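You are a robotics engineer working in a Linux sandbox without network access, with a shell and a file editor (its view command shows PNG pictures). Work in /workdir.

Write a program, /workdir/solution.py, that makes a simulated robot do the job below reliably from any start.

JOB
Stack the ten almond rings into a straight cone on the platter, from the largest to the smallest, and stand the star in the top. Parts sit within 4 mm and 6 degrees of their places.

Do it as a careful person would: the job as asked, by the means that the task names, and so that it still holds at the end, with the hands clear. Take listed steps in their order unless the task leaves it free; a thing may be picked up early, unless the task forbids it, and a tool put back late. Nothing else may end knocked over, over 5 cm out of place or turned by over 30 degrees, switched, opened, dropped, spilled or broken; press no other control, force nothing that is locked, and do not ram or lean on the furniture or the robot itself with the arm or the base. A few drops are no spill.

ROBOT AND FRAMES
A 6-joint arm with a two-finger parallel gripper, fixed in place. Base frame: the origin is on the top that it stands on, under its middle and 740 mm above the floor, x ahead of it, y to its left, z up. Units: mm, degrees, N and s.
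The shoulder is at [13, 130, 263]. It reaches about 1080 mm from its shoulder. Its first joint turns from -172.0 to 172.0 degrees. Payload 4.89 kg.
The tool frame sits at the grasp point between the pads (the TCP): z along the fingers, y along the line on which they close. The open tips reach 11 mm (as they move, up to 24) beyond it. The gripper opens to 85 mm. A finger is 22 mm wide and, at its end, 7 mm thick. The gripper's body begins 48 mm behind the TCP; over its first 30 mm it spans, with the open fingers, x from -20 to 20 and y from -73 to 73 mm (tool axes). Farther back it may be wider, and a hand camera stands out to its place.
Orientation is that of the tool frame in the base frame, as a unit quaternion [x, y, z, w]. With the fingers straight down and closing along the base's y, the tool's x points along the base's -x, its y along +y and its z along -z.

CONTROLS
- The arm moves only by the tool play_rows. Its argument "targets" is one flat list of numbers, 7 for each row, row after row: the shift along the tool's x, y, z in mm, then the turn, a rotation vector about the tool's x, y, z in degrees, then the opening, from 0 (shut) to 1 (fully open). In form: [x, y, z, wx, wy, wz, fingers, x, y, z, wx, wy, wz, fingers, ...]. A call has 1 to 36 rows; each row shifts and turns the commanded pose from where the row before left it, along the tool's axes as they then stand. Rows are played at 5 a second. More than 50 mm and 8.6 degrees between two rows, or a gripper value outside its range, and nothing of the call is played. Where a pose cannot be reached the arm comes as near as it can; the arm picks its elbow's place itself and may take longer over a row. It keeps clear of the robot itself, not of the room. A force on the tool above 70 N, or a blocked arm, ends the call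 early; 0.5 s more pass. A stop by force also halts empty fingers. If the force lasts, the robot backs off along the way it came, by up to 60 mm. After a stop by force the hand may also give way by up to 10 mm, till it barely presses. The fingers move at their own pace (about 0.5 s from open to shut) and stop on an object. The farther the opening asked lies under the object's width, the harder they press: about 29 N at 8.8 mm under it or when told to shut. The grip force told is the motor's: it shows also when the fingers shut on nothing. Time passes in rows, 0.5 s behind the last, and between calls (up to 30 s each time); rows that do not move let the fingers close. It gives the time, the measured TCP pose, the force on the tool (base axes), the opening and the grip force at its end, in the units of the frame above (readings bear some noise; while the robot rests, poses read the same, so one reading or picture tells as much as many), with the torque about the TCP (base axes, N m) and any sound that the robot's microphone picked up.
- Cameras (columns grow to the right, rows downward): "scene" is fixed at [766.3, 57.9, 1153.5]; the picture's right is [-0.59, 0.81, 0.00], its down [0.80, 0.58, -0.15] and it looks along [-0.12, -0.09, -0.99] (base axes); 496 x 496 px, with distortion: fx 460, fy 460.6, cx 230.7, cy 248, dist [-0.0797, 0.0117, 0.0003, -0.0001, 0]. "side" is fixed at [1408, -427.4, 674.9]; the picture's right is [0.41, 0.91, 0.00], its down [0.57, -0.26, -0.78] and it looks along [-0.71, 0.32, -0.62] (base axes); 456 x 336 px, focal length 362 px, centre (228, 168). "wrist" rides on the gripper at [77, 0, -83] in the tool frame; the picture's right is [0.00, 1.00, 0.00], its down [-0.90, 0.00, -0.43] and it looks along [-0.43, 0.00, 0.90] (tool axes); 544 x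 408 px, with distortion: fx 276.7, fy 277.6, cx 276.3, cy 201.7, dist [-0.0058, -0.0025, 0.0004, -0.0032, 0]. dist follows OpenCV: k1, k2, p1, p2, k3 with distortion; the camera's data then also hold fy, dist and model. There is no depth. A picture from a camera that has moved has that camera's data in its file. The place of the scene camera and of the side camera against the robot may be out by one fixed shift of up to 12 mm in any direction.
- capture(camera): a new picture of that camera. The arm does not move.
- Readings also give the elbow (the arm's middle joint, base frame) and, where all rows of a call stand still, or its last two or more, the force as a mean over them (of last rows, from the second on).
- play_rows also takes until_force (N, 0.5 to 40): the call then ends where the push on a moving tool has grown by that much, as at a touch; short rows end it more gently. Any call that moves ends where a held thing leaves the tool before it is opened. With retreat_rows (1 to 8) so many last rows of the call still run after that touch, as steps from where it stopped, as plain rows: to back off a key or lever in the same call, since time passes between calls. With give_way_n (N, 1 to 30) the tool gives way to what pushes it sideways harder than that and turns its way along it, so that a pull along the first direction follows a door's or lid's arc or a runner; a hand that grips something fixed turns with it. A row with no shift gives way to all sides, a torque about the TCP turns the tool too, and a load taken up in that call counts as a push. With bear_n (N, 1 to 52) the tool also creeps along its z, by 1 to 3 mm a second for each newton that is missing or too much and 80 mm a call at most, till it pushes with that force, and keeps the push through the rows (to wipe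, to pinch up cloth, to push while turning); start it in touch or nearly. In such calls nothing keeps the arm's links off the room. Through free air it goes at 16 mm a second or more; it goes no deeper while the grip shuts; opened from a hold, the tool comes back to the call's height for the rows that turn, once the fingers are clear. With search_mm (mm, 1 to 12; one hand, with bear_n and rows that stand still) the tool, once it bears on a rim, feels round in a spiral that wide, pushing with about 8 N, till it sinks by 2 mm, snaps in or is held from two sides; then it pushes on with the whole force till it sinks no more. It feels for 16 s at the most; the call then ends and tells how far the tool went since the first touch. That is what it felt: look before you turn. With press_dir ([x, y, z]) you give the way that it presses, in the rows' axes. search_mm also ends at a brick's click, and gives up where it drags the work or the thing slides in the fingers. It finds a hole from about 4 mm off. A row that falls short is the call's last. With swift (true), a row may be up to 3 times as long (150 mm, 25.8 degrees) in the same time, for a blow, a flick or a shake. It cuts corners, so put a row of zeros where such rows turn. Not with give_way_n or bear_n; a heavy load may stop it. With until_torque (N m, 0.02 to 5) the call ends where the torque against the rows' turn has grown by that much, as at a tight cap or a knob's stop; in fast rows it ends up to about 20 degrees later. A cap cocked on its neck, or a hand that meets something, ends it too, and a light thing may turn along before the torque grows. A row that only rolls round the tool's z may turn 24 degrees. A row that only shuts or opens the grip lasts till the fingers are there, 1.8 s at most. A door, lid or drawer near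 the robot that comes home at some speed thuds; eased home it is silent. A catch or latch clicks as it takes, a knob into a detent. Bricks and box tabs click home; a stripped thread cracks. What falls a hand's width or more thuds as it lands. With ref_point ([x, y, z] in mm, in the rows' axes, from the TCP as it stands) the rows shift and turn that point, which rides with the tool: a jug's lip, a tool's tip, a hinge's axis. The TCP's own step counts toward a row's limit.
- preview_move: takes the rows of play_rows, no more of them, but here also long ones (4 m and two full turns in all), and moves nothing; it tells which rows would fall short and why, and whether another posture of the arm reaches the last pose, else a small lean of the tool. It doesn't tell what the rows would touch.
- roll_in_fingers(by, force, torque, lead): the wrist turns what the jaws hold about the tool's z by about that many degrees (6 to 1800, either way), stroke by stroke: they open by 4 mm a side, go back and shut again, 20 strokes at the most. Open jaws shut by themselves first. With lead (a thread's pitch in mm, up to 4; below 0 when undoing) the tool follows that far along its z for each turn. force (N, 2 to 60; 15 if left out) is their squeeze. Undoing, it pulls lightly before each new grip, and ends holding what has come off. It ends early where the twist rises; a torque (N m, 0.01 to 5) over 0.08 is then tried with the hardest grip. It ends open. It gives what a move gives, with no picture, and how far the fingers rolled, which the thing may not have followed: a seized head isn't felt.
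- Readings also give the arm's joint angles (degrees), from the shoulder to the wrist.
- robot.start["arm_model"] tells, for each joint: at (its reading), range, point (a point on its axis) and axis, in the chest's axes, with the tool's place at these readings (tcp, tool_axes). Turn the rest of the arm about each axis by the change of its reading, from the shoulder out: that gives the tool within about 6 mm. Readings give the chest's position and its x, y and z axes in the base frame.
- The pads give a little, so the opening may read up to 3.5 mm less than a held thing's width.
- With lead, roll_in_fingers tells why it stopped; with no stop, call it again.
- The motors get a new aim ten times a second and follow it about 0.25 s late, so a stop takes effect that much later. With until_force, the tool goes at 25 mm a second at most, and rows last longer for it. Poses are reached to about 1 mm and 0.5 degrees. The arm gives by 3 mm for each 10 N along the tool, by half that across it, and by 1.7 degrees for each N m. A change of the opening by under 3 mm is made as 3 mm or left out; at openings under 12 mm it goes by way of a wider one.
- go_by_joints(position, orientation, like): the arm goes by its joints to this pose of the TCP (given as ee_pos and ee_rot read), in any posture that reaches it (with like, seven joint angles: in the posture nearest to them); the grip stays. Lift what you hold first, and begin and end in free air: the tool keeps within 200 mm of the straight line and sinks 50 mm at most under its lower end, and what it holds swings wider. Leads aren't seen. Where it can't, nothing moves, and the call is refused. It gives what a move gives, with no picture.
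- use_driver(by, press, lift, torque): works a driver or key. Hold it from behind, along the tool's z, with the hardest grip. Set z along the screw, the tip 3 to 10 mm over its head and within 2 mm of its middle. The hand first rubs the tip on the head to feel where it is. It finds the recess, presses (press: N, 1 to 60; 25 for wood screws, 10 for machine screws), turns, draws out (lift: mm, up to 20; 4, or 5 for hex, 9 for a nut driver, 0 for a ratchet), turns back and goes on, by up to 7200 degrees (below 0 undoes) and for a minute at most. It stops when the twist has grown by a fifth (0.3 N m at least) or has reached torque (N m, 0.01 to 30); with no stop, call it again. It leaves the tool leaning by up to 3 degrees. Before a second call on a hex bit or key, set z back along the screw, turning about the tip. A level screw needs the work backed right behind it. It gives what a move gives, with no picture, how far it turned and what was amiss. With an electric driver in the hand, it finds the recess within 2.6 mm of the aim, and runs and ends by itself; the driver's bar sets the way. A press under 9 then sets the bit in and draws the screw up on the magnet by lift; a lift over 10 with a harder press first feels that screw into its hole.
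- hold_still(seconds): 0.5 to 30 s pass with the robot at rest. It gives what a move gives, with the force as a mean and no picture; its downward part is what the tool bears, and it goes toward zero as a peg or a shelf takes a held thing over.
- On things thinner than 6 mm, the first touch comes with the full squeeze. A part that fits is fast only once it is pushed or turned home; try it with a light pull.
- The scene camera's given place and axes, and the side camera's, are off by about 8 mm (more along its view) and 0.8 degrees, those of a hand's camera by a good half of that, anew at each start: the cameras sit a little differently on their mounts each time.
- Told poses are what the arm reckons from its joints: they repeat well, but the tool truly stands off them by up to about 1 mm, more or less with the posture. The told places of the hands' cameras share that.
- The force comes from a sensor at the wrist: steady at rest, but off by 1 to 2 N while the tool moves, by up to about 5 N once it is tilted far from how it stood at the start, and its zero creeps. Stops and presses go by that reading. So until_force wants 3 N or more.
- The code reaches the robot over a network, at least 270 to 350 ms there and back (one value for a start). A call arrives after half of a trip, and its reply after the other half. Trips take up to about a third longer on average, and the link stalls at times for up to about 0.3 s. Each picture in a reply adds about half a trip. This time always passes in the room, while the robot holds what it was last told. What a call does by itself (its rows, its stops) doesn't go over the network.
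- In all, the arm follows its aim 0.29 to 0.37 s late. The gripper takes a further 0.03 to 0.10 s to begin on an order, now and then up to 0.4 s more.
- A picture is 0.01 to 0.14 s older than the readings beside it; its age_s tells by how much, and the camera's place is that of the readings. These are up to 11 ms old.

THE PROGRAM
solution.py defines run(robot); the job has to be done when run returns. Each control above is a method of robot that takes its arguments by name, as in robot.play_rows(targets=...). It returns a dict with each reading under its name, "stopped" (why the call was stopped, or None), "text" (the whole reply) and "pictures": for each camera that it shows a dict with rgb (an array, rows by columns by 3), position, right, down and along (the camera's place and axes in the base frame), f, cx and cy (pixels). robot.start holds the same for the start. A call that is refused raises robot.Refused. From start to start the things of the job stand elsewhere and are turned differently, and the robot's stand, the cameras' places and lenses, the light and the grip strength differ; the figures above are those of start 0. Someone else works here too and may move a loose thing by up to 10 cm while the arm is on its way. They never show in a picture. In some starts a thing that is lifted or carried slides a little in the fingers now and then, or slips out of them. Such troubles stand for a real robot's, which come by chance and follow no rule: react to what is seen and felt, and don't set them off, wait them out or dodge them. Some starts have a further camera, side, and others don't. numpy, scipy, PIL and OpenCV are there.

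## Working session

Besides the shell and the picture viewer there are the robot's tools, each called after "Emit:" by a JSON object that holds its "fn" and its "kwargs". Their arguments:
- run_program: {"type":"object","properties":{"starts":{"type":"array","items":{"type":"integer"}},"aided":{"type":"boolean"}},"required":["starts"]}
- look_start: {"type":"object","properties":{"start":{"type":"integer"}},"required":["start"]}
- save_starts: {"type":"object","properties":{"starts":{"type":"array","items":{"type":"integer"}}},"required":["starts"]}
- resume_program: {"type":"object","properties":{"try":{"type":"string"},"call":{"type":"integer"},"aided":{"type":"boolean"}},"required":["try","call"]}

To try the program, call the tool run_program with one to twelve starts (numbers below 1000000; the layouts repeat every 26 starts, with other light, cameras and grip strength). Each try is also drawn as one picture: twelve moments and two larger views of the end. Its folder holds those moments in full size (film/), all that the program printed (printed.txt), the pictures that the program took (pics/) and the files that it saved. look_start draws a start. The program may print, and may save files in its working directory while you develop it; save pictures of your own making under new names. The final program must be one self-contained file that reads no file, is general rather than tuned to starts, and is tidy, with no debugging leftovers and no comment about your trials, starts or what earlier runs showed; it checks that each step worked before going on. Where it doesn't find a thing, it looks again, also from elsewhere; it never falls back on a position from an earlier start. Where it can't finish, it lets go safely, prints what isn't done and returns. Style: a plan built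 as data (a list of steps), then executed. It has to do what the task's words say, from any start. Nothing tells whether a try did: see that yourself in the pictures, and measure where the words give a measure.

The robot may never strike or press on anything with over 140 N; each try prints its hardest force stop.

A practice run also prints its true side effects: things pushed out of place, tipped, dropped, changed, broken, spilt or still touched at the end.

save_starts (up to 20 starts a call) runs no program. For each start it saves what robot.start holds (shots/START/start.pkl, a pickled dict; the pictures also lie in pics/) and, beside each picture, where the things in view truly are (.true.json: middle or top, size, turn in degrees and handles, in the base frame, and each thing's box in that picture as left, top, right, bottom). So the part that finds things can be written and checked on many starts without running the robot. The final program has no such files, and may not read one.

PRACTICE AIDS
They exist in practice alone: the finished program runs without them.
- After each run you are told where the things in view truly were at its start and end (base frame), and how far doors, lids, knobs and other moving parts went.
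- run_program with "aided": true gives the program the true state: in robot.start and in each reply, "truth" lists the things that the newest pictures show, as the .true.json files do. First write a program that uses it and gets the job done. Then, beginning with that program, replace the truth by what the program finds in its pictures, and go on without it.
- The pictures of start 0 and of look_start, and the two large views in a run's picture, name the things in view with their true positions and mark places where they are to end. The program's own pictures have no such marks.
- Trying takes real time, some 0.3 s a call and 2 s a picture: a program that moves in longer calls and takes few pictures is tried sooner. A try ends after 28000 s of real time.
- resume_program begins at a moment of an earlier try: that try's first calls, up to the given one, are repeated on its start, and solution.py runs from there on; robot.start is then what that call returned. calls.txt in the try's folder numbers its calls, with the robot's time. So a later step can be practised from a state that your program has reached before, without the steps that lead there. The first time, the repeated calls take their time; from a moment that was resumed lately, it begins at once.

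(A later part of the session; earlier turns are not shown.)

```bash
cd /workdir; cat w/parts/20_find.py
```

```text
# ---------------------------------------------------------------- finding the parts

Fit = namedtuple("Fit", "pose support seen")

ROUND = heading(np.arange(0, 360, 4.0))
ROUND_ALONG = np.cross(UP, ROUND)


def fit_outline(views, outline, guess, slack, reaches, frame=None, tolerance=1.3):
    """Move a pose till a model's outline lies on the edges in the views.

    outline(view, pose) gives groups of (image, points, along, inward, least, ridge) in the
    model's axes.  slack tells how far the pose may be off the guess, in each of the six ways of
    the frame.  The support is the share of the visible outline that ends within the tolerance
    (in pixels) of an edge.
    """
    frame = frame or Pose(guess.p, np.eye(3))
    slack = np.asarray(slack, float)
    free = slack > 0
    change = np.zeros(6)

    def pose_at(values):
        change[free] = values
        return nudged(guess, change, frame)

    def errors(pose):
        return np.concatenate([misses(found, pose.p + points @ pose.R.T) for found, points in traces] + [[]])

    values, pose, traces = change[free], guess, []
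    for reach in reaches:
        traces = [(trace(view, image, pose.p + points @ pose.R.T, along @ pose.R.T, inward @ pose.R.T,
                         reach, least, ridge), points)
                  for view in views for image, points, along, inward, least, ridge in outline(view, pose)
                  if len(points)]
        if sum(len(found.index) for found, _ in traces) < 12:
            return Fit(guess, 0.0, 0.0)
        scale = max(0.7, 0.25 * reach)
        values = least_squares(lambda v: np.concatenate([softened(errors(pose_at(v)), scale), v / slack[free]]),
                               values, max_nfev=12).x
        pose = pose_at(values)
    tried, total = sum(found.tried for found, _ in traces), sum(len(points) for _, points in traces)
    return Fit(pose, float((abs(errors(pose)) < tolerance).sum() / tried), tried / total)


def sector_score(contrast, enough, least_seen):
    """Mean of the sectors' contrasts, each capped at enough, as a share of that."""
    seen = np.isfinite(contrast)
    total = np.clip(np.nan_to_num(contrast), -enough, enough).sum(0) / enough
    return total / np.maximum(seen.sum(0), least_seen * len(contrast))


def band_outline(view, _pose=None):
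    return [(view.red, BAND_RADIUS * ROUND + BAND_HEIGHT * UP, ROUND_ALONG, -ROUND, 0.04, 5.0)]


def rim_outline(view, _pose=None):
    """The platter's edge against the wood: less exact than the band, but plain from afar in any light."""
    china = -cv2.morphologyEx(view.yellow, cv2.MORPH_OPEN, np.ones((3, 3)))
    return [(china, RIM_RADIUS * ROUND + BAND_HEIGHT * UP, ROUND_ALONG, -ROUND, 0.05, 0)]


def find_platter(view, middle, reach):
    """The pose of a white disc of the platter's size, or None."""
    plan = Plan(view, middle, reach + PLATTER_RADIUS + 20, BAND_HEIGHT, 3.0)
    table, china = (plan.circle_means(view.yellow, RIM_RADIUS + k, 6, 12) for k in (8, -12))
    for _, place in plan.peaks(sector_score(table - china, 0.15, 0.8), 0.65, 40)[:1]:
        guess = Pose(at_height(place, 0), np.eye(3))
        fit = fit_outline([view], rim_outline, guess, (20, 20, 0, 0, 0, 0), (16, 10, 7), tolerance=2.2)
        if fit.support > 0.6:
            return fit.pose
    return None


def calibrate(views, platter, outline):
    """The hand camera's mounting error, the platter's pose, and each view's misfit in pixels."""
    groups = [outline(view)[0] for view in views]
    circle = platter.p + groups[0][1]
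    slack = np.array([8, 8, 8, 1, 1, 1, 50, 50, 1])

    def errors(values):
        for view in views:
            view.correct(values[:6])
        return [misses(found, circle + values[6:]) for found in traces]

    values = np.zeros(9)
    for reach in (22, 14, 8, 4, 3):
        traces = [trace(view, image, circle + values[6:], along, inward, reach, least, ridge)
                  for view, (image, _, along, inward, least, ridge) in zip(views, groups)]
        values = least_squares(lambda v: np.concatenate([softened(np.concatenate(errors(v)), reach / 4), v / slack]),
                               values).x
        errors(values)
    misfits = [np.median(abs(e)) if len(e) > 0.6 * max(found.tried, 30) else np.inf
               for e, found in zip(errors(values), traces)]
    return values[:6], shifted(platter, values[6:]), np.array(misfits)


def border_of(corners):
    """Points round a flat quadrangle, the border's direction at each, and the way in."""
    sides = np.roll(corners, -1, 0) - corners
    shares = np.linspace(0.06, 0.94, 10)
    points = (corners[:, None] + shares[:, None] * sides[:, None]).reshape(-1, 3)
    return points, np.repeat(unit(sides), 10, 0), np.repeat(unit(np.roll(sides, -1, 0)), 10, 0)


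def table_outline(view, _pose=None):
    """The table's front edge; the table's x runs along it and its y towards the back."""
    points = box_corners(np.linspace(-0.44, 0.44, 10) * TABLE_LENGTH, (TABLE_FRONT,), (0,))
    wood = (2.5 * view.yellow + view.light - view.red) / view.contrast
    return [(wood, points, *(np.tile(axis, (len(points), 1)) for axis in np.eye(3)[:2]), 0.15, 0)]


def card_outline(view, _pose=None):
    """The instruction card's leaning face."""
    paper = cv2.morphologyEx(view.light - 2 * view.warm, cv2.MORPH_CLOSE, np.ones((7, 7)))
    return [(paper, *border_of(np.array(CARD_CORNERS, float)), 0.15, 0)]


def find_flat(views, outline, origin, offsets, yaws):
    """The best fit of the table or the card, sought at these turns and offsets from the origin."""
    groups = [outline(view)[0] for view in views]
    guesses = []
    for yaw in yaws:
        axes = turn(UP, yaw)
        middles = origin + offsets @ axes.T
        score = 0.0
        for view, (image, points, _, inward, _, _) in zip(views, groups):
            inner, outer = (view.project(middles[:, None] + (points + k * inward)[::2] @ axes.T) for k in (14, -14))
            contrast = view.sample(image, inner) - view.sample(image, outer)
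            score += (np.clip(contrast / 0.4, -1, 1) * view.sees(inner) * view.sees(outer)).sum(1)
        guesses.append((score.max(), Pose(middles[score.argmax()], axes)))
    fits = [fit_outline(views, outline, guess, (20, 20, 0, 0, 0, 5), (22, 14, 8, 6))
            for _, guess in sorted(guesses, key=lambda guess: -guess[0])[:4]]
    dbg("flat", max(fits, key=lambda fit: fit.support * fit.seen))  # DBG
    return max(fits, key=lambda fit: fit.support * fit.seen)


def find_card(views, platter):
    """The pose of the card, which stands near the platter and faces it, or None."""
    offsets = box_corners(range(-195, 196, 15), range(150, 420, 15), (0,))
    fit = find_flat(views, card_outline, platter.p, offsets, range(0, 360, 5))
    return fit.pose if fit.support > 0.4 else None


def find_table(views, platter, card):
    """The table's pose by its front edge; if that does not show, as the card and the platter suggest it."""
    offsets = box_corners((0,), PLATTER_FORWARD + np.arange(-120, 121, 10), (0,))
    fit = find_flat(views, table_outline, platter.p, offsets, bearing(card.R[:, 0]) + np.arange(-20, 21, 2))
    return fit.pose if fit.support > 0.7 else Pose(platter.p + PLATTER_FORWARD * card.R[:, 1], card.R)


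def ring_outline(diameter):
    """A ring's inner and outer silhouette, which depend on where it is seen from."""
    tube = (diameter - WALL) / 2 * ROUND - 1.3 * UP

    def outline(view, pose):
        sight = pose.R.T @ (view.pose.p - pose.p) - tube
        out = unit(sight[:, 2:] * ROUND - (sight * ROUND).sum(1)[:, None] * UP) * np.sign(sight[:, 2:])
        return [(view.crust, tube - 8.0 * out, ROUND_ALONG, out, 0.075, 0),
                (view.crust, tube + (6.9 + 2.6 * out[:, 2:] ** 2) * out, ROUND_ALONG, -out, 0.075, 0)]
    return outline


def hole_outline(diameter):
    """The top ring's hole, against the white platter or the cone's dark inside."""
    def outline(view, pose):
        red, _, blue = np.moveaxis(view.rgb, -1, 0)
        return [((red - blue) / np.float32(np.percentile(red, 80)), *ring_outline(diameter)(view, pose)[0][1:])]
    return outline


def groove_outline(diameter):
    """The shaded lower edge of a stacked ring, on the side that faces the camera."""
    def outline(view, pose):
        near = ROUND @ unit((view.pose.p - pose.p) * [1, 1, 0]) > 0.6
        points = diameter / 2 * ROUND[near] - RING_HEIGHT / 2 * UP
        image = view.crust if diameter == DIAMETERS[0] else view.shade
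        return [(image, points, ROUND_ALONG[near], np.broadcast_to(UP, points.shape), 0.08, 0)]
    return outline


def squashed(outline, hand, share):
    """The outline of a soft part that the fingers have shortened by a share along their closing line."""
    def in_grip(view, pose):
        grip = compose(inverse(pose), hand)
        closing = grip.R[:, 1]
        return [(image, points - share * np.outer((points - grip.p) @ closing, closing), *rest)
                for image, points, *rest in outline(view, pose)]
    return in_grip


def ring_candidates(view, middle, reach, diameters, z, least=0.45):
    """Places where a ring's colour forms a circle, as (score, diameter, place), best first."""
    plan = Plan(view, middle, reach + max(diameters) / 2 + 20, z, 2.5)
    sizes = {diameter + k for diameter in diameters for k in (-30, 0, 30)}
    means = {size: plan.circle_means(view.warm, (size - WALL) / 2, 6, 8) for size in sizes}
    found = []
    for diameter in diameters:
        contrast = means[diameter] - np.maximum(means[diameter - 30], means[diameter + 30])
        found += [(score, diameter, place) for score, place in plan.peaks(sector_score(contrast, 0.4, 0.7), least, 15)
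                  if apart(place, middle) < reach]
    return sorted(found, key=lambda candidate: -candidate[0])


def flat_rings(view, middle, reach, diameters):
    """The poses of the rings that lie flat round a place, by diameter, the plainest first."""
    fits = [(diameter, fit_outline([view], ring_outline(diameter), Pose(place, np.eye(3)), SHIFT_SLACK, (6, 4, 3)))
            for _, diameter, place in ring_candidates(view, middle, reach, diameters, RING_REST)[:25]]
    rings = {}
    for diameter, fit in sorted(fits, key=lambda item: -item[1].support * item[1].seen):
        if fit.support > 0.7 and fit.support * fit.seen > 0.5 and not same_ring(diameter, fit.pose, rings):
            rings.setdefault(diameter, fit.pose)
    return rings


def same_ring(diameter, pose, parts):
    """Those of the parts that would fill the same room as this ring."""
    return [part for part, other in parts.items()
            if part != TOPPER and abs(part - diameter) < 2 * WALL and np.linalg.norm(other.p - pose.p) < 12]


def ring_shadow(view, diameter, pose, margin=0.0):
    """The pixels that a ring covers, from 0 to 1."""
    cover = np.zeros(view.clear.shape, np.uint8)
    tube = pose.p + (diameter - WALL) / 2 * ROUND[::2] @ pose.R.T
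    if ((tube - view.pose.p) @ view.pose.R[:, 2]).min() > 50:
        width = round((WALL - 1 + 2 * margin) * view.pixels_per_mm(pose.p))
        cv2.polylines(cover, [np.round(16 * view.project(tube)).astype(np.int32)], True, 255, width, cv2.LINE_AA, 4)
    return cover * np.float32(1 / 255)


def stray_crust(view, room, crust):
    """Above zero where the rings' colour shows and nothing known explains it, below zero where it does not show."""
    baked = cv2.morphologyEx(view.crust, cv2.MORPH_CLOSE, np.ones((5, 5))) - crust + 0.1
    stray = np.clip(np.minimum(baked, view.warm - 1.7 * view.red + 0.2) / 0.05, -1, 1) * view.clear
    for part, pose in room.parts.items():
        if part != TOPPER:
            stray *= 1 - ring_shadow(view, part, pose, 2.5)
    border = room.card.p + border_of(np.array(CARD_CORNERS, float))[0] @ room.card.R.T
    border = border[(border - view.pose.p) @ view.pose.R[:, 2] > 20]
    most = np.ones_like(stray)
    if len(border):
        cv2.fillConvexPoly(most, cv2.convexHull(np.round(view.project(border)).astype(np.int32)), 0.0)
    return np.minimum(stray, most)


def askew_ring_guesses(views, strays, diameter, middle, room, reach=170.0, step=5.0):
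    """Poses, at any tilt, in which a ring's wall lies on stray crust in all views, the best first."""
    pad = int(diameter / 2 / step) + 1
    level, upright = (np.arange(low - pad * step, high + pad * step, step) for low, high in ((-reach, reach), (5, 170)))
    grid = np.stack(np.meshgrid(middle[0] + level, middle[1] + level, upright, indexing="ij"), -1)
    votes = np.zeros(grid.shape[:3], np.float32)
    for view, stray in zip(views, strays):
        pixels = view.project(grid).reshape(-1, len(upright), 2)
        votes += (view.sample(stray + 0.3 * view.clear, pixels).reshape(votes.shape) - 0.3) / len(views)
    likely = votes > -0.3
    votes[likely] -= room.distance(grid[likely]) < 0
    votes = gaussian_filter(votes - (grid[..., 2] < 0), 0.6)
    centres, guesses = grid[pad:-pad, pad:-pad, pad:-pad].reshape(-1, 3), []
    for tilt in range(0, 90, 14):
        for way in np.linspace(0, 360, 1 + round(23 * np.sin(np.radians(tilt))), endpoint=False):
            axes = turn(heading(way), tilt)
            cells = np.round((diameter - WALL) / 2 * ROUND[::5] @ axes.T / step).astype(int)
            score = sum(votes[pad + i:i - pad, pad + j:j - pad, pad + k:k - pad] for i, j, k in cells)
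            guesses.append((score.max(), Pose(centres[score.argmax()], axes)))
    return [guess for _, guess in sorted(guesses, key=lambda guess: -guess[0])]


def fit_askew_ring(views, diameter, middle, room, crust):
    """The pose of a ring that may lean or lie on something, by its silhouette in views from all round."""
    strays = [stray_crust(view, room, crust) for view in views]

    def covered(pose, images, margin=0.0):
        """The images' sum over the ring's silhouettes, in square mm."""
        return sum(np.vdot(ring_shadow(view, diameter, pose, margin), image) / view.pixels_per_mm(pose.p) ** 2
                   for view, image in zip(views, images))

    def standing_out(pose):
        """The stray crust on the silhouettes, less any that spreads beyond them."""
        inside = covered(pose, strays)
        return inside - max(covered(pose, strays, WALL / 2) - inside, 0)

    def cost(by, guess):
        """A ring neither sinks into things nor floats above them."""
        pose = nudged(guess, np.append(by, 0), guess)
        tube = pose.p + (diameter - WALL) / 2 * ROUND[::5] @ pose.R.T
        gaps = np.minimum(room.distance(tube), tube[:, 2])
        return 100 * (np.maximum(5.5 - gaps, 0).mean() + max(gaps.min() - 28, 0)) - standing_out(pose)

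    options = {"initial_simplex": np.vstack([np.zeros(5), np.diag([4, 4, 4, 8, 8])]), "xatol": 0.3, "fatol": 3}
    guesses = askew_ring_guesses(views, strays, diameter, middle, room)[:4]
    guesses += [Pose(middle, np.eye(3)), Pose(at_height(room.platter.p, seat_height(diameter)), np.eye(3))]
    tries = [(minimize(cost, np.zeros(5), (guess,), "Nelder-Mead", options=options), guess) for guess in guesses]
    best, guess = min(tries, key=lambda attempt: attempt[0].fun)
    pose = nudged(guess, np.append(best.x, 0), guess)
    pose = Pose(pose.p, swing(UP, pose.R[:, 2] * np.sign(pose.R[2, 2])))
    seen = covered(pose, map(abs, strays)) + 1
    return Fit(pose, standing_out(pose) / seen, seen / (covered(pose, map(np.ones_like, strays)) + 1))


def topper_parts():
    """The topper as convex parts (corner lists) with their colours; its z runs from peg to star."""
    circle = heading(np.arange(0, 360, 10.0))
    parts = [("red", np.vstack([circle * (radius - BEVEL) + z * UP for z in (low + BEVEL, high)]))
             for radius, low, high in ((PEG_RADIUS, 0, PEG_LENGTH), (COLLAR_RADIUS, PEG_LENGTH, COLLAR_TOP))]
    rim = heading(90 + 36.0 * np.arange(10))[:, [0, 2, 1]] * np.tile([STAR_RADIUS, STAR_NOTCH], 5)[:, None]
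    half = np.array([0, STAR_THICKNESS / 2, 0])
    for k in range(0, 10, 2):
        kite = np.array([rim[k - 1], rim[k], rim[k + 1], -0.2 * rim[k]]) + STAR_MIDDLE * UP
        parts.append(("gold", np.vstack([kite + half, kite - half])))
    return parts


def topper_outline(view, pose):
    """The topper's silhouette: the edges of each part's hull that no other part covers."""
    parts = topper_parts()
    pixels = [view.project(pose.p + corners @ pose.R.T).astype(np.float32) for _, corners in parts]
    hulls = [cv2.convexHull(flat, returnPoints=False).ravel() for flat in pixels]
    groups = {"red": [], "gold": []}
    for k, (colour, corners) in enumerate(parts):
        for a, b in zip(corners[hulls[k]], corners[np.roll(hulls[k], -1)]):
            count, inward = max(1, int(np.linalg.norm(b - a) / 2)), unit(corners.mean(0) - (a + b) / 2)
            groups[colour] += [(k, *(a + (b - a) * (i + 0.5) / count), *unit(b - a), *inward) for i in range(count)]
    outline = []
    for colour, image, least in (("red", view.red, 0.15), ("gold", view.yellow, 0.2)):
        rows = np.array(groups[colour])
        flat = view.project(pose.p + rows[:, 1:4] @ pose.R.T)
        open_air = np.ones(len(rows), bool)
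        for k, hull in enumerate(hulls):
            corners = pixels[k][hull]
            edges = unit(np.roll(corners, -1, 0) - corners + 1e-6)
            offsets = flat[:, None] - corners
            depth = (edges[:, 0] * offsets[..., 1] - edges[:, 1] * offsets[..., 0]).min(1)
            open_air &= (rows[:, 0] == k) | (depth < -1.0)
        rows = rows[open_air]
        outline.append((image, rows[:, 1:4], rows[:, 4:7], rows[:, 7:], least, 0))
    return outline


def topper_blobs(view):
    """The pixel middles (red, gold or None) of solid red patches, the largest first."""
    usable = (view.clear > 0) & (view.rgb[..., 0] > 35)
    red = usable & (view.red - view.yellow > 0.33) & (view.red > np.median(view.red) + 0.22)
    gold = usable & (view.yellow > np.median(view.yellow) + 0.55)
    count, _, stats, middles = cv2.connectedComponentsWithStats(red.astype(np.uint8))
    blobs = []
    for k in range(1, count):
        scale = view.pixels_per_mm(view.on_plane(middles[k], PEG_LENGTH)[0])
        width, area = stats[k, 2:4].max() / scale, stats[k, 4] / scale ** 2
        if not (100 < area < 4000 and width < 85 and area > 0.15 * width ** 2):
            continue
        rows, columns = np.nonzero(gold)
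        near = np.hypot(columns - middles[k][0], rows - middles[k][1]) < 60 * scale
        star = np.array([columns[near].mean(), rows[near].mean()]) if near.sum() > 25 * scale ** 2 else None
        blobs.append((area, middles[k], star))
    return [blob[1:] for blob in sorted(blobs, key=lambda blob: -blob[0])]


def crossing(views, pixels):
    """The point nearest to the rays through one pixel of each view."""
    rays = [unit(view.on_plane(pixel, 0)[0] - view.pose.p) for view, pixel in zip(views, pixels)]
    across = [np.eye(3) - np.outer(ray, ray) for ray in rays]
    return np.linalg.solve(sum(across), sum(a @ view.pose.p for a, view in zip(across, views)))


def fit_topper(views, near):
    """The topper's pose, standing or lying, from two or more close views of it."""
    sightings = []
    for view in views:
        blobs = topper_blobs(view)
        if blobs:
            sightings.append((view, *min(blobs, key=lambda blob: np.linalg.norm(blob[0] - view.project(near)))))
    if len(sightings) < 2:
        return Fit(None, 0.0, 0.0)
    seen_by, reds, golds = zip(*sightings)
    collar = crossing(seen_by, reds)
    axes = [UP]
    if all(gold is not None for gold in golds):
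        axes.append(unit(crossing(seen_by, golds) - collar))
    fits = []
    for axis, roll in itertools.product(axes, range(0, 180, 30)):
        guess = Pose(collar - (PEG_LENGTH + 2) * axis, swing(UP, axis) @ turn(UP, roll))
        fits.append(fit_outline(views, topper_outline, guess, (8, 8, 8, 25, 25, 25), (8, 5, 3)))
    best = max(fits, key=lambda fit: fit.support)
    return fit_outline(views, topper_outline, best.pose, (8, 8, 8, 25, 25, 25), (3, 2, 1.5))
```

```bash
cd /workdir; cat w/parts/30_room.py w/parts/40_arm.py w/parts/50_grasp.py
```

```text
# ---------------------------------------------------------------- what the arm can reach and must keep off

def string(a, b, count, radius):
    """Spheres (x, y, z, radius) in a row from a to b."""
    points = np.linspace(a, b, count, axis=-2)
    return np.concatenate([points, np.full(points.shape[:-1] + (1,), radius)], -1)


def hand_spheres(opening):
    """The fingers, the gripper's body and the camera as spheres in the tool's axes."""
    half, tip = opening / 2, tip_reach(opening)
    parts = [string([0, 0, -TOOL_LENGTH - 10], [0, 0, -100], 6, 44), string(CAMERA + [0, 0, -6], [45, 0, -105], 3, 31)]
    for side in (-1, 1):
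        parts += [string([x, side * y, tip], [x, side * y, tip - 18], 4, 0)
                  for x in (-FINGER_WIDTH / 2, 0, FINGER_WIDTH / 2) for y in (half, half + 7.5)]
        parts += [string([0, side * (half + 8), tip - 30], [0, side * (half + 12), tip - 52], 3, 14),
                  string([0, side * (half + 12), tip - 62], [0, side * 36, -78], 3, 22)]
    return np.vstack(parts)


def part_spheres(part):
    """A ring (named by its diameter) or the topper as spheres in its own axes."""
    if part == TOPPER:
        return np.array([[0, 0, PEG_RADIUS, PEG_RADIUS], [0, 0, COLLAR_RADIUS, COLLAR_RADIUS],
                         [0, 0, STAR_MIDDLE, STAR_RADIUS]])
    return np.insert((part - WALL) / 2 * ROUND[::5], 3, WALL / 2, axis=1)


def placed(spheres, pose):
    """The spheres moved to a pose, or to each of a stack of poses."""
    middles = pose.p[..., None, :] + spheres[:, :3] @ np.swapaxes(pose.R, -1, -2)
    return np.concatenate([middles, np.broadcast_to(spheres[:, 3:], middles.shape[:-1] + (1,))], -1)


def stacked_poses(poses):
    return Pose(np.array([pose.p for pose in poses]), np.array([pose.R for pose in poses]))


def arm_postures(poses):
    """For a stack of tool poses: the play left to the joints, the last joint's angle, and the arm as spheres."""
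    def dot(a, b):
        return (a * b).sum(-1)

    def within(value, low, high):
        return np.minimum(value - low, high - value)

    along = poses.R[..., 2]
    wrist = poses.p - TOOL_LENGTH * along
    reach = wrist - SHOULDER
    radius = np.hypot(reach[:, 0], reach[:, 1])
    swivel = np.degrees(np.arctan2(reach[:, 1], reach[:, 0]) - np.arcsin(np.minimum(WRIST_OFFSET / radius, 1)))
    out, side = heading(swivel), heading(swivel + 90)
    link = unit(np.cross(along, side) + 1e-9)
    knuckle = wrist - WRIST_LINK * link - WRIST_OFFSET * side
    ahead, above = dot(knuckle - SHOULDER, out), knuckle[:, 2] - SHOULDER[2]
    span = np.hypot(ahead, above)
    bend = np.arccos(np.clip((span ** 2 - UPPER_ARM ** 2 - FOREARM ** 2) / (2 * UPPER_ARM * FOREARM), -1, 1))
    lean = np.arctan2(ahead, above) - np.arctan2(FOREARM * np.sin(bend), UPPER_ARM + FOREARM * np.cos(bend))
    elbow = SHOULDER + UPPER_ARM * (np.sin(lean)[:, None] * out + np.cos(lean)[:, None] * UP)
    lean, bend = np.degrees(lean), np.degrees(bend)
    flex = lean + bend - np.degrees(np.arctan2(-link[:, 2], dot(link, out)))
    roll = np.degrees(np.arctan2(dot(np.cross(poses.R[..., 0], link), along), -dot(link, poses.R[..., 0])))
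    upper = np.concatenate([string(SHOULDER + 138 * side, elbow + 138 * side, 22, 50),
                            string(SHOULDER + 0 * side, SHOULDER + 138 * side, 3, 66),
                            string(SHOULDER + 0 * side, SHOULDER * [1, 1, 0] + 0 * side, 5, 72)], 1)
    lower = np.concatenate([string(elbow + 180 * side, elbow, 6, 60), string(elbow, knuckle, 16, 42),
                            string(knuckle - 15 * side, knuckle + 134 * side, 4, 46),
                            string(wrist - (WRIST_LINK + 15) * link, wrist, 4, 46)], 1)
    angles = [within(swivel, SWIVELS[0], SWIVELS[-1]), lean - np.interp(swivel, SWIVELS, LEAST_LEANS),
              within(flex, -55, 260), within(np.degrees(np.arcsin(dot(along, side).clip(-1, 1))), -64, 64),
              within(roll, -168, 168)]
    play = np.min([4 * np.min(angles, 0), within(span, *SPANS), radius - WRIST_OFFSET - 15], 0)
    return play, roll, upper, lower


def box_distance(*outside):
    """Distance to a box, from how far a point is beyond its faces along each of its axes."""
    outside = np.array(outside)
    return np.linalg.norm(np.maximum(outside, 0), axis=0) + np.minimum(outside.max(0), 0)


def part_distance(part, points):
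    """Distance to a ring or the topper from points given in its own axes."""
    x, y, z = np.moveaxis(points, -1, 0)
    radius = np.hypot(x, y)
    if part != TOPPER:
        return box_distance(abs(radius - (part - WALL) / 2) - WALL / 2, abs(z) - RING_HEIGHT / 2)
    off_star = abs(y) - STAR_THICKNESS / 2
    return np.min([box_distance(radius - PEG_RADIUS, np.maximum(-z, z - COLLAR_TOP)),
                   box_distance(radius - COLLAR_RADIUS, np.maximum(PEG_LENGTH - z, z - COLLAR_TOP)),
                   box_distance(abs(x) - 0.6 * STAR_RADIUS, off_star, abs(z - STAR_MIDDLE) - STAR_RADIUS),
                   box_distance(abs(x) - STAR_RADIUS, off_star, abs(z - STAR_MIDDLE - 4) - 5)], 0)


def seat_height(part):
    """The height of a ring's middle, or of the topper's foot, in the finished cone."""
    if part == TOPPER:
        return PLATTER_FLOOR + RING_HEIGHT * len(DIAMETERS) - PEG_LENGTH
    return PLATTER_FLOOR + RING_HEIGHT * (DIAMETERS.index(part) + 0.5)


class Room:
    """Where the things were last seen, and the poses that the arm has failed to reach."""

    def __init__(self):
        self.table = self.platter = self.card = None
        self.parts = {}
        self.floor = CARD_HEIGHT
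        self.barred = []

    def rack_distance(self, points):
        """Distance to the tall rack behind the table; till the table is known, to where it might stand."""
        if self.table:
            x, y, _ = np.moveaxis((points - self.table.p) @ self.table.R, -1, 0)
            return box_distance(np.maximum(RACK_SIDES[0] - x, x - RACK_SIDES[1]), RACK_FRONT - y)
        ahead, inside = points[..., 0] - BASE_PLATE[0], FREE_BESIDE - abs(points[..., 1])
        return np.maximum(inside, (inside + ahead) / np.sqrt(2))

    def distance(self, points):
        """Distance from each point to the nearest thing."""
        found = [self.rack_distance(points)]
        if self.platter:
            radius = np.linalg.norm((points - self.platter.p)[..., :2], axis=-1)
            found.append(box_distance(abs(radius - PLATTER_RADIUS + 4.5) - 4.5, points[..., 2] - PLATTER_RIM))
        if self.card:
            x, y, z = np.moveaxis((points - self.card.p) @ self.card.R, -1, 0)
            slope = np.array([CARD_TOP - CARD_FRONT, CARD_HEIGHT])
            length, (run, rise) = np.linalg.norm(slope), unit(slope)
            up_card, off_card = (y - CARD_FRONT) * run + z * rise, (y - CARD_FRONT) * rise - z * run
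            found.append(box_distance(abs(x) - CARD_WIDTH / 2, up_card - length, abs(off_card - 1) - 2))
        found += [part_distance(part, (points - pose.p) @ pose.R) for part, pose in self.parts.items()]
        return np.min(found, 0)

    def clearances(self, poses, spheres, floor):
        """For a stack of tool poses: the room round the hand's spheres, the room round the arm, and the arm's play.

        The play is below zero where the joints or the robot's own body do not allow the pose.
        """
        def room_round(balls, lowest):
            return (np.minimum(self.distance(balls[..., :3]), balls[..., 2] - lowest) - balls[..., 3]).min(1)

        play, _, upper, lower = arm_postures(poses)
        hand = placed(spheres, poses)
        bulk = hand[:, spheres[:, 3] > 0, None]
        own = np.linalg.norm(bulk[..., :3] - upper[:, None, :, :3], axis=-1) - bulk[..., 3] - upper[:, None, :, 3]
        plate = box_distance(*np.moveaxis(abs(hand[..., :3]) - BASE_PLATE, -1, 0)) - hand[..., 3]
        barred = [np.linalg.norm(poses.p - pose.p, axis=1) + 70 * np.linalg.norm(poses.R - pose.R, axis=(1, 2)) - 35
                  for pose in self.barred]
        play = np.min([play, own.min((1, 2)) - OWN_MARGIN, plate.min(1), *barred], 0)
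        return np.array([room_round(hand, floor), room_round(np.concatenate([upper[:, :22], lower], 1), 0), play])

# ---------------------------------------------------------------- moving

def between(a, b, step, turn_step=7.5):
    """Evenly spaced poses from a (left out) to b."""
    spin = Rotation.from_matrix(b.R @ a.R.T).as_rotvec(degrees=True)
    count = int(np.ceil(max(np.linalg.norm(b.p - a.p) / step, np.linalg.norm(spin) / turn_step, 1e-6)))
    return [Pose(a.p + (b.p - a.p) * k / count, turn(spin, k / count) @ a.R) for k in range(1, count + 1)]


def sweep(a, b, step, curved, long_way):
    """Poses from a to b, straight or round the first joint, turning about the vertical either way round."""
    quaternion = Rotation.from_matrix(b.R @ a.R.T).as_quat()
    twist = (np.degrees(2 * np.arctan2(quaternion[2], quaternion[3])) + 180) % 360 - 180
    twist -= 360 * np.copysign(long_way, twist)
    rest = Rotation.from_matrix(turn(UP, -twist) @ b.R @ a.R.T).as_rotvec(degrees=True)
    arc = bearing(b.p - SHOULDER) - bearing(a.p - SHOULDER) if curved else 0.0
    start, end = a.p - SHOULDER, turn(UP, -arc) @ (b.p - SHOULDER)
    length = np.hypot(np.linalg.norm(end - start), np.radians(arc) * max(apart(a.p, SHOULDER), apart(b.p, SHOULDER)))
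    count = int(np.ceil(max(length / step, np.hypot(twist, np.linalg.norm(rest)) / 7.5, 1e-6)))
    return [Pose(SHOULDER + turn(UP, arc * t) @ (start + (end - start) * t), turn(UP, twist * t) @ turn(rest, t) @ a.R)
            for t in np.arange(1, count + 1) / count]


def routes(start, goal, step):
    """Ways from start to goal, the lowest and shortest first, and last those drawn in to an easy reach."""
    def drawn_in(pose, most, height):
        radius = apart(pose.p, SHOULDER)
        place = pose.p + (pose.p - SHOULDER) / radius * np.clip(600 - radius, -most, most)
        return Pose(at_height(place, height or pose.p[2]), pose.R)

    lowest = max(start.p[2], goal.p[2])
    heights = [None, lowest] + [z for z in (130, 200, 280, 370, 460) if z > lowest + 20]
    for most, height in itertools.product((0, 150), heights):
        a, b = drawn_in(start, most, height), drawn_in(goal, most, height)
        for long_way, curved in itertools.product((False, True), repeat=2):
            yield between(start, a, step) + sweep(a, b, step, curved, long_way) + between(b, goal, step)


class Arm:
    """The robot's arm, gripper and hand camera."""

    def __init__(self, robot, room):
        self.robot, self.room = robot, room
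        self.reading = robot.start
        self.asked = min(float(robot.start["opening"]), FULL_OPENING)
        self.load = np.zeros((0, 4))
        self.mount = np.zeros(6)

    @property
    def pose(self):
        return Pose(np.array(self.reading["ee_pos"], float), Rotation.from_quat(self.reading["ee_rot"]).as_matrix())

    def picture(self):
        view = View(self.robot.capture(camera="wrist")["pictures"]["wrist"])
        view.correct(self.mount)
        view.mask_hand(self.pose, self.reading["opening"])
        return view

    def play(self, poses, **options):
        """Follow the poses, one a row; tell why the robot stopped early, if it did."""
        for first in range(0, len(poses), 36):
            rows, last = [], self.pose
            for pose in poses[first:first + 36]:
                change = compose(inverse(last), pose)
                rows += [*change.p, *Rotation.from_matrix(change.R).as_rotvec(degrees=True), self.asked / FULL_OPENING]
                last = pose
            self.reading = self.robot.play_rows(targets=[float(value) for value in rows], **options)
            stopped = self.reading["stopped"]
            if not stopped and np.linalg.norm(self.pose.p - last.p) > 10:
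                stopped = "the arm was blocked short of its goal"
            if stopped:
                if "blocked" in stopped:
                    self.room.barred += [self.pose, poses[-1]]
                return stopped
        return None

    def follow(self, poses):
        stopped = self.play(poses)
        if stopped:
            raise Trouble(stopped)

    def slide(self, goal, step=20.0):
        """A short straight move."""
        self.follow(between(self.pose, goal, step))

    def creep(self, goal):
        """Creep to the goal or onto what is in the way; tell how far short of the goal that is."""
        way, touch = unit(goal.p - self.pose.p), np.inf
        for _ in range(4):
            stopped = self.play(between(self.pose, goal, 2.0), until_force=3.0)
            dbg("low", self.pose.p - goal.p, self.reading["force"], stopped and stopped[-40:])  # DBG
            if not stopped:
                return 0.0
            if "force" not in stopped:
                raise Trouble(stopped)
            short = (goal.p - self.pose.p) @ way
            if short < 5 or touch - short < 1.5:
                break
            touch = short
            self.slide(shifted(self.pose, -4 * way))
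        return short

    def open_to(self, width):
        """Move the fingers, and wait till they are there or on something."""
        self.asked = float(np.clip(width, 0, FULL_OPENING))
        for _ in range(3):
            self.play([self.pose])
            left = self.reading["opening"] - self.asked
            if left > -5 and (left < 5 or self.reading["grasp_force"] > 5):
                break

    def room_at(self, poses):
        """By how much the hand, the arm and its joints keep their margins for free travel at each pose."""
        spheres = np.vstack([hand_spheres(self.asked), self.load])
        margins = np.array([[TRAVEL_MARGIN], [ARM_MARGIN], [0]])
        return self.room.clearances(stacked_poses(poses), spheres, self.room.floor) - margins

    def route_to(self, goal):
        """A free way to the goal, or None.  Where an end of it is tight, the way may be as tight near that end."""
        for route in routes(self.pose, goal, 32.0 if len(self.load) else 45.0):
            poses = [self.pose] + route
            stack, room = stacked_poses(poses), self.room_at(poses)
            least = np.zeros_like(room)
            for end in (0, -1):
                near = np.linalg.norm(stack.p - stack.p[end], axis=1) < np.array([[70], [250], [250]])
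                least = np.minimum(least, np.where(near, room[:, [end]] - 0.5, 0))
            if (room >= least).all() and abs(np.diff(arm_postures(stack)[1])).max() < 60:
                return route
        return None

    def travel(self, goals, tight=False):
        """Go to the first of the goals that a free way leads to, and tell which it is."""
        room = self.room_at(goals)
        for index in np.flatnonzero(room[-1] >= 0 if tight else room.min(0) >= ELBOW_ROOM)[:8]:
            route = self.route_to(goals[index])
            if route:
                self.follow(route)
                return index
        raise NoWay("no free way for the arm")

    def look(self, target, distance, slant, yaw=None, unlike=()):
        """Take a picture of the target from about this distance, slant off the vertical, and direction."""
        if yaw is None:
            yaw = bearing(self.pose.R[:, 1]) - 90
        options = sorted(itertools.product(range(-180, 180, 20), range(-15, min(46, 76 - slant), 15), (0, 50, 100)),
                         key=lambda o: abs(o[0]) + 4 * abs(o[1]) + 1.5 * o[2])
        sight = turn([0, 1, 0], -SIGHT_SLANT) @ UP
        goals = []
        for more_yaw, more_slant, farther in options:
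            axes = hand_axes(yaw + more_yaw, SIGHT_SLANT - slant - more_slant)
            if all(angle_between(axes @ sight, target - view.pose.p) > 22 for view in unlike):
                goals.append(Pose(target - axes @ (CAMERA + (distance + farther) * sight), axes))
        self.travel(goals)
        return self.picture()

    def look_round(self, target, distance, slant, turns):
        """Views of the target from several directions, starting on the side that the wrist is turned to."""
        way = 1 if arm_postures(stacked_poses([self.pose]))[1][0] > 0 else -1
        views = []
        for by in turns:
            with suppress(NoWay):
                views.append(self.look(target, distance, slant, bearing(target - SHOULDER) + way * by, views))
        if len(views) < 2:
            raise NoWay("the arm cannot look at it from two sides")
        return views

# ---------------------------------------------------------------- ways to hold the parts

Grasp = namedtuple("Grasp", "hand width opening cost")


def pads_on(spot, axes, width, inset, behind):
    """The hand's pose that puts the pads on a spot, inset from their lower side and behind their tips."""
    on_pad = [-np.sign(axes[2, 0]) * (FINGER_WIDTH / 2 - inset), 0, tip_reach(width) - behind]
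    return Pose(spot - axes @ on_pad, axes)


def pads_down_to(spot, axes, width, depth):
    """As pads_on, with the fingers' lowest corner at this depth below the spot."""
    sine, cosine = abs(axes[2, 0]), abs(axes[2, 2])
    inset = min(FINGER_WIDTH / 2, depth / max(2 * sine, 1e-6))
    return pads_on(spot, axes, width, inset, (depth - inset * sine) / cosine)


def ring_grasps(diameter, leans):
    """Holds on a ring's wall, or across a small ring, in the ring's axes; leaning ones reach farther."""
    sides = [-1, 1] * (diameter >= 72) + [0] * (diameter <= 72)
    grasps = []
    for yaw, lean, way, side in itertools.product(range(0, 360, 15), leans, (-1, 1), sides):
        axes = hand_axes(yaw, way * lean)
        width = WALL if side else diameter
        hand = pads_down_to(side * (diameter - WALL) / 2 * axes[:, 1], axes, width, 4.2)
        if lean or way > 0:
            grasps.append(Grasp(hand, width, width + 12, 0.25 * lean + abs(side) * (2 + 15 * lean / diameter)))
    return grasps


def topper_grasp(hand, radius, cost):
    """A list of this hold on the topper's collar or peg, empty if the shut fingers would meet the rest of it."""
    fingers = placed(hand_spheres(2 * radius + 3), hand)
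    free = (part_distance(TOPPER, fingers[:, :3]) - fingers[:, 3]).min() > 1
    return [Grasp(hand, 2 * radius, 2 * radius + 20, cost)] * int(free)


def collar_grasps(pose):
    """Holds on the collar from the star's side, which leave the peg free to go into the cone."""
    grasps = []
    for yaw, lean in itertools.product(range(0, 360, 10), range(-80, 81, 10)):
        axes = hand_axes(yaw, lean)
        cost = (lean ** 2 + angle_between(pose.R @ axes[:, 2], -UP) ** 2) / 200 + 2 * abs(axes[0, 1]) * (abs(lean) < 30)
        hand = pads_on(COLLAR_MIDDLE * UP, axes, 2 * COLLAR_RADIUS, max(6.5, 11 - abs(lean) / 5), 3.5 + abs(lean) / 50)
        grasps += topper_grasp(hand, COLLAR_RADIUS, cost)
    return grasps


def fetching_grasps(pose):
    """Holds from above on a lying topper's collar or peg, good for moving it but not for seating it."""
    grasps = []
    spots = ((COLLAR_MIDDLE, COLLAR_RADIUS, 0), (4.0, PEG_RADIUS, 5), (2.5, PEG_RADIUS, 14), (1.0, PEG_RADIUS, 25))
    pads = ((5, 4.0, 0), (9, 2.5, 2), (12, 2.2, 3), (14.5, 2.2, 4))
    for (height, radius, cost), (inset, behind, more), yaw, lean in itertools.product(
            spots, pads, (-5, 0, 5, 175, 180, 185), range(-60, 61, 3)):
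        axes = hand_axes(bearing(pose.R[:, 2]) + yaw, lean)
        hand = compose(inverse(pose), pads_on(pose.p + height * pose.R[:, 2], axes, 2 * radius, inset, behind))
        grasps += topper_grasp(hand, radius, cost + more + abs(lean) / 10 + 2 * bool(yaw % 180))
    return grasps


def way_out(part, pose):
    """The direction from which the hand comes to a part, and in which it lifts it."""
    return UP if part == TOPPER else unit(UP + pose.R[:, 2])


def hover_height(part):
    return 72.0 if part == TOPPER else 48.0


def centred(in_hand, part, grasp):
    """A part's pose in the tool's axes once the closing fingers have drawn it to their middle."""
    planned = inverse(grasp.hand)
    if part == TOPPER:
        spot = COLLAR_MIDDLE * UP
        axes = swing(in_hand.R[:, 2], in_hand.R[:, 2] * [1, 0, 1] + planned.R[:, 2] * [0, 1, 0]) @ in_hand.R
        collar = (in_hand.p + in_hand.R @ spot) * [1, 0, 1] + (planned.p + planned.R @ spot) * [0, 1, 0]
        return Pose(collar - axes @ spot, axes)
    offset = planned.p[1] - 110 / part * np.sign(planned.p[1]) * (grasp.width == WALL)
    return Pose(np.array([in_hand.p[0], offset, in_hand.p[2]]), in_hand.R)


def fit_in_hand(view, part, grasp, hand, expected):
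    """The pose of a held part, which may have slid between the pads or swung about them."""
    closing = hand.R[:, 1]
    across = unit(np.cross(closing, expected.R[:, 2]))
    pads = Pose(hand.p + 0.8 * tip_reach(grasp.width) * hand.R[:, 2],
                np.column_stack([across, closing, np.cross(across, closing)]))
    swings = [(0, 10), (0, -10), (0, 20), (0, -20)]
    if part == TOPPER:
        outline, slack = topper_outline, (3, 0.3, 3, 0.5, 6, 6)
    elif grasp.width == part:
        outline, slack = squashed(ring_outline(part), hand, 0.04), (4, 1, 4, 1, 4, 0)
    else:
        outline, slack = squashed(ring_outline(part), hand, 0.058), (4, 1, 2, 6, 4, 0)
        droop = -np.sign((expected.p - pads.p) @ closing) * np.sign(pads.R[2, 2])
        swings = [(droop * angle, 0) for angle in (7, 14, 21, 30)] + swings[:2]
    fits = []
    for about_across, about_closing in [(0, 0)] + swings:
        guess = nudged(expected, np.array([0, 0, 0, about_across, about_closing, 0.0]), pads)
        fits.append(fit_outline([view], outline, guess, slack, (6, 4, 2.5, 2), pads))
    return max(fits, key=lambda fit: fit.support - 0.004 * angle_between(fit.pose.R[:, 2], expected.R[:, 2]))
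```

```bash
cd /workdir; sed -n 1,290p w/parts/60_job.py
```

```text
# ---------------------------------------------------------------- knowing the table

class Survey:
    """Finds the things on the table with the hand camera and keeps the room's map true."""

    def __init__(self, arm):
        self.arm, self.room = arm, arm.room
        self.stacked = []
        self.homes = {}
        self.crust = 0.5
        self.leeway = {ring: ASTRAY + GROOVE_DOUBT * (ring == DIAMETERS[-1]) for ring in DIAMETERS}

    def find_platter(self):
        places = [self.room.platter.p] if self.room.platter else []
        places += [SHOULDER * [1, 1, 0] + reach * heading(way) for reach, way in TABLE_PLACES]
        for (distance, slant), place in itertools.product(((600, 10), (480, 30)), places):
            with suppress(NoWay):
                platter = find_platter(self.arm.look(place, distance, slant, bearing(place - SHOULDER)), place, 450)
                if platter:
                    self.move_platter(platter)
                    return
        raise Trouble("the platter is not to be seen")

    def calibrate(self, sights, outline):
        """Find the hand camera's mounting error from views of the platter: (direction, distance, slant)."""
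        platter = self.room.platter
        views = [self.arm.look(platter.p, distance, slant, bearing(platter.p - SHOULDER) + yaw)
                 for yaw, distance, slant in sights]
        mount, platter, misfits = calibrate(views, platter, outline)
        dbg("cal", mount, platter.p, misfits)  # DBG
        dbg("mount", Pose(mount, np.eye(3)), platter)  # DBG
        if misfits.max() > 0.6:
            self.find_platter()
            raise Trouble("the views of the platter disagree")
        self.arm.mount, self.room.platter = mount, platter
        return views

    def find_card(self):
        for sights in CARD_SIGHTS:
            views = self.calibrate(sights, rim_outline)
            self.room.card = find_card(views, self.room.platter)
            if self.room.card:
                self.room.table = find_table(views, self.room.platter, self.room.card)
                self.room.floor = 32.0
                return
        raise Trouble("the card is not to be seen")

    def search_places(self):
        """Places round the platter to look at, first those to either side as seen from the card."""
        along = bearing(self.room.card.R[:, 0])
        return [self.room.platter.p + reach * heading(along + way) for reach, way in SEARCH_PLACES]

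    def scan(self, place, distance):
        """Look at a place and note the loose parts round it."""
        view = self.arm.look(at_height(place, 0), distance, 10, bearing(place - SHOULDER))
        self.note_rings(view, place, SCAN_REACH)
        for red, _ in topper_blobs(view)[::-1]:
            collar = view.on_plane(red, COLLAR_RADIUS)[0]
            if TOPPER not in self.stacked and apart(collar, place) < SCAN_REACH:
                self.room.parts[TOPPER] = Pose(at_height(collar, 0), np.eye(3))
        return view

    def note_rings(self, view, place, reach):
        loose = [diameter for diameter in DIAMETERS if diameter not in self.stacked]
        rings = flat_rings(view, place, reach, loose) if loose else {}
        for diameter, pose in reversed(rings.items()):
            for other in set(same_ring(diameter, pose, self.room.parts)) - set(self.stacked):
                del self.room.parts[other]
            self.room.parts[diameter] = pose
            self.homes.setdefault(diameter, pose.p)
            wall = view.project(pose.p + (diameter - WALL) / 2 * ROUND)
            self.crust = np.median(view.sample(view.crust, wall[view.sees(wall)]))

    def map_table(self):
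        for place in self.search_places()[:2]:
            self.scan(place, 480.0)
        dbg("map", list(self.room.parts))  # DBG

    def hints(self, view, place, diameter):
        """Places where a view shows something like this ring, too faintly to tell, and nothing known lies."""
        known = [pose.p for part, pose in self.room.parts.items() if part != TOPPER and abs(part - diameter) < 2 * WALL]
        found = ring_candidates(view, place, SCAN_REACH, {diameter, max(diameter - 10, DIAMETERS[-1])}, RING_REST, 0.4)
        return [spot for _, _, spot in found
                if apart(spot, self.room.platter.p) > PLATTER_RADIUS and all(apart(spot, p) > 25 for p in known)
                and self.room.distance(np.linspace(view.pose.p, spot, 80)[:-5]).min() > 4]

    def whereabouts(self, part):
        """Places where a part may be: where it last was, wherever a search shows it, and on the cone."""
        places = self.search_places()
        if part in self.room.parts:
            places.insert(0, self.room.parts[part].p)
            yield places[0]
        for place in places:
            self.room.parts.pop(part, None)
            with suppress(NoWay):
                view = self.scan(place, 400.0)
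                if part in self.room.parts:
                    yield self.room.parts[part].p
                elif part != TOPPER:
                    yield from self.hints(view, place, part)[:1]
        yield at_height(self.room.platter.p, seat_height(part))

    def measure(self, part, thorough=False):
        """Find a loose part's pose; give the close views in which its whole outline shows."""
        for place in self.whereabouts(part):
            with suppress(NoWay):
                pose, views = self.sight_topper(place) if part == TOPPER else self.sight_ring(part, place, thorough)
                dbg("meas", part, pose)  # DBG
                if pose:
                    self.room.parts[part] = pose
                    return views
        raise Trouble("it is not to be found")

    def sight_topper(self, place):
        """The topper's pose, or None if it is not near this place, and the views taken."""
        views = self.arm.look_round(place + 22 * UP, 175, 30, (-70, 0, 70))
        fit = fit_topper(views, place + COLLAR_RADIUS * UP)
        dbg("star", fit)  # DBG
        return fit.pose if fit.support > 0.45 and fit.seen > 0.5 else None, views

    def sight_ring(self, diameter, place, thorough):
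        """The same for a ring.  One view does if it lies flat; in doubt it is looked at from all round."""
        if apart(place, self.room.platter.p) < 50:
            with suppress(Trouble):
                if np.linalg.norm(self.check_ring(diameter)) < 8:
                    return self.room.parts[diameter], []
        views = [self.arm.look(place, 250, 15)]
        self.note_rings(views[0], place, 160.0)
        guess = self.room.parts.get(diameter, Pose(place, np.eye(3)))
        fit = fit_outline(views, ring_outline(diameter), guess, RING_SLACK, (6, 4, 2.5))
        dbg("flatring", fit)  # DBG
        if not thorough and fit.support > 0.6 and fit.seen > 0.5 and abs(fit.pose.p[2] - RING_REST) < 5:
            return fit.pose, views
        views += self.arm.look_round(guess.p + 15 * UP, 280, 55, (-135, -45, 45, 135))
        self.room.parts.pop(diameter, None)
        askew = fit_askew_ring(views, diameter, guess.p, self.room, self.crust)
        fit = fit_outline(views, ring_outline(diameter), askew.pose, (4, 4, 4, 6, 6, 0), (4, 2.5))
        dbg("askew", askew, fit)  # DBG
        if askew.seen > 0.8 and fit.support > 0.6:
            return fit.pose, views[:1]
        return askew.pose if askew.support > 0.66 and askew.seen > 0.1 else None, []

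    def track_platter(self, view):
        """Update the place of the platter, and of the cone on it; tell whether the view shows it."""
        fit = fit_outline([view], band_outline, self.room.platter, SHIFT_SLACK, (8, 4, 3))
        dbg("plat", fit)  # DBG
        if fit.support < 0.5 or fit.support * fit.seen < 0.18:
            return False
        self.move_platter(fit.pose)
        return True

    def move_platter(self, pose):
        for part in self.stacked:
            self.room.parts[part] = shifted(self.room.parts[part], pose.p - self.room.platter.p)
        self.room.platter = pose

    def look_at_cone(self):
        """A view down the cone's axis, wherever the platter now stands."""
        for _ in range(3):
            before = self.room.platter.p
            view = self.arm.look(before, 277 + RING_HEIGHT * len(self.stacked) / 2, 0)
            if not self.track_platter(view):
                self.find_platter()
            elif apart(before, self.room.platter.p) < 5:
                return view
        raise Trouble("the platter could not be measured")

    def seat(self, part):
        """Where the part belongs: a ring over the platter's middle, the topper over the top ring's."""
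        below = self.room.parts[DIAMETERS[-1]] if part == TOPPER else self.room.platter
        return at_height(below.p, seat_height(part))

    def check_ring(self, diameter):
        """Look at the top ring's hole; tell how far it is off the platter's middle."""
        view = self.look_at_cone()
        guess = Pose(self.seat(diameter), np.eye(3))
        fit = fit_outline([view], hole_outline(diameter), guess, SHIFT_SLACK, (8, 4, 2.5), tolerance=1.9)
        dbg("check", fit, round(apart(fit.pose.p, guess.p), 1))  # DBG
        if fit.support < 0.6:
            raise Trouble("the ring is not on the cone")
        axes = self.room.parts.get(diameter, guess).R
        self.room.parts[diameter] = Pose(fit.pose.p, swing(axes[:, 2], UP) @ axes)
        return fit.pose.p - guess.p

    def rings_astray(self):
        """The stacked rings whose grooves, seen from the sides and then once more, are off the platter's middle.

        A groove tells less exactly than a hole, so the shortest one, and that of a ring set anew, has more leeway.
        """
        views, astray = [], [part for part in self.stacked if part != TOPPER]
        for turns in ((-115, 0, 115), (-140, -60, 60)):
            if astray:
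                middle = self.room.platter.p + RING_HEIGHT * len(self.stacked) / 2 * UP
                views += self.arm.look_round(middle, 260, 65, turns)
                band = fit_outline(views, band_outline, self.room.platter, (10, 10, 2, 0, 0, 0), (8, 4, 3))
                if band.support < 0.4:
                    self.look_at_cone()
                    raise Trouble("the platter is not where it was")
                fits = {ring: fit_outline(views, groove_outline(ring), Pose(self.seat(ring), np.eye(3)),
                                          (8, 8, 1.5, 0, 0, 0), (5, 4, 3, 2)) for ring in astray}
                dbg("cone", band, *fits.values())  # DBG
                astray = [ring for ring, fit in fits.items()
                          if fit.support > 0.5 and apart(fit.pose.p, band.pose.p) > self.leeway[ring]]
        for ring in astray:
            self.leeway[ring] += GROOVE_DOUBT
        return astray


# ---------------------------------------------------------------- taking and placing

Held = namedtuple("Held", "part pose grasp origin")


class Job:
    """The steps that move things."""

    def __init__(self, robot):
        self.room = Room()
        self.arm = Arm(robot, self.room)
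        self.survey = Survey(self.arm)
        self.stacked = self.survey.stacked
        self.held = None
        self.in_doubt = False
        self.blocked, self.slipped = [], []

    def rise(self):
        """Lift the hand above all that stands on the table, and swing it round to the robot's front."""
        pose = self.arm.pose
        high = raised(pose, max(CARD_HEIGHT + 135 - pose.p[2], 0))
        front = Pose(at_height(SHOULDER + 550 * heading(0), high.p[2]), pose.R)
        self.arm.follow(between(pose, high, 45.0) + sweep(high, front, 45.0, curved=True, long_way=False))

    def staging(self, part, origin):
        """The shift from a part's seat to where it waits: beside the cone, on the side that it comes from."""
        way = unit((origin.p - self.room.platter.p) * [1, 1, 0])
        return 48 * UP + (PLATTER_RADIUS + (COLLAR_RADIUS if part == TOPPER else part / 2)) * way

    def placings(self, held):
        """The hand's poses that seat a part held so; first those turned least, with the cone not behind the part."""
        seat, aside = self.survey.seat(held.part), self.staging(held.part, held.origin)
        hands = [compose(Pose(seat, turn(UP, yaw)), inverse(held.pose)) for yaw in range(0, 360, 15)]
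        hand, arm, play = self.room.clearances(stacked_poses(hands), hand_spheres(held.grasp.opening), 0.0)
        free = ((hand > (-5 if held.part == TOPPER else -1.5)) & (arm > ARM_MARGIN) & (play > ELBOW_ROOM)
                & (self.arm.room_at([shifted(hand, aside) for hand in hands]).min(0) > ELBOW_ROOM))
        roll = arm_postures(stacked_poses([self.arm.pose] + hands))[1]
        behind = np.maximum(np.cross(stacked_poses(hands).R[..., 1], unit(aside * [1, 1, 0]))[:, 2], 0.2)
        return [hands[k] for k in np.argsort(abs(roll[1:] - roll[0]) + 0.5 * abs(roll[1:]) + 400 * behind) if free[k]]

    def ranked(self, grasps, part, pose):
        """The holds on a part at this pose that the arm reaches with room for the fingers, the best first."""
        hands = stacked_poses([compose(pose, grasp.hand) for grasp in grasps])
        costs = np.array([grasp.cost for grasp in grasps])
        for opening in {grasp.opening for grasp in grasps}:
            which = np.array([grasp.opening == opening for grasp in grasps])
            rooms = [self.room.clearances(Pose(hands.p[which] + lift * way_out(part, pose), hands.R[which]),
                                          hand_spheres(opening), 0.0) for lift in (0, 8, 20, hover_height(part))]
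            hand, arm, play = np.min(rooms, 0)
            tightness = (np.interp(hand, (0, 5), (10, 0)) + np.interp(arm, (0, ARM_MARGIN, 70), (41, 2, 0))
                         + np.interp(play, (0, 8), (4, 0)))
            costs[which] += np.where((hand > 1) & (arm > 1) & (play > 0), tightness, np.inf)
        roll = arm_postures(hands)[1]
        costs += 0.015 * abs(roll - arm_postures(stacked_poses([self.arm.pose]))[1]) + 0.01 * abs(roll)
        if part != TOPPER:
            outward = (hands.p - pose.p) * [1, 1, 0] / ((part - WALL) / 2)
            costs += 10 * np.clip(outward @ self.room.card.R[:, 1] + 0.2, 0, 1)
        for failed in self.blocked:
            alike = (np.linalg.norm(hands.p - failed.p, axis=1) < 35) & (abs(hands.R[..., 1] @ failed.R[:, 1]) > 0.85)
            costs += 15 * alike
        return [grasps[k] for k in np.argsort(costs) if np.isfinite(costs[k])]

    def seating_grasps(self, part, pose):
        """The best few holds with which a part at this pose can be both taken and seated."""
        if apart(pose.p, self.room.platter.p) < PLATTER_RADIUS or part != TOPPER and tilt_of(pose) > 2 * LEVEL:
            return []
        grasps = self.ranked(collar_grasps(pose) if part == TOPPER else ring_grasps(part, SEATING_LEANS), part, pose)
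        return list(itertools.islice((g for g in grasps if self.placings(Held(part, inverse(g.hand), g, pose))), 6))

    def pick(self, part, grasps, views):
        """Grip the part and lift it; the views that measured it are checked from just above it."""
        arm, pose = self.arm, self.room.parts[part]
        if not grasps:
            raise Trouble("there is no way to grip it")
        way, height = way_out(part, pose), hover_height(part)
        grasps = [grasp for grasp in grasps if grasp.opening == grasps[0].opening]
        arm.open_to(grasps[0].opening)
        grasp = grasps[arm.travel([shifted(compose(pose, g.hand), height * way) for g in grasps], tight=True)]
        if views:
            view = arm.picture()
            outline, slack = (topper_outline, TOPPER_SLACK) if part == TOPPER else (ring_outline(part), RING_SLACK)
```

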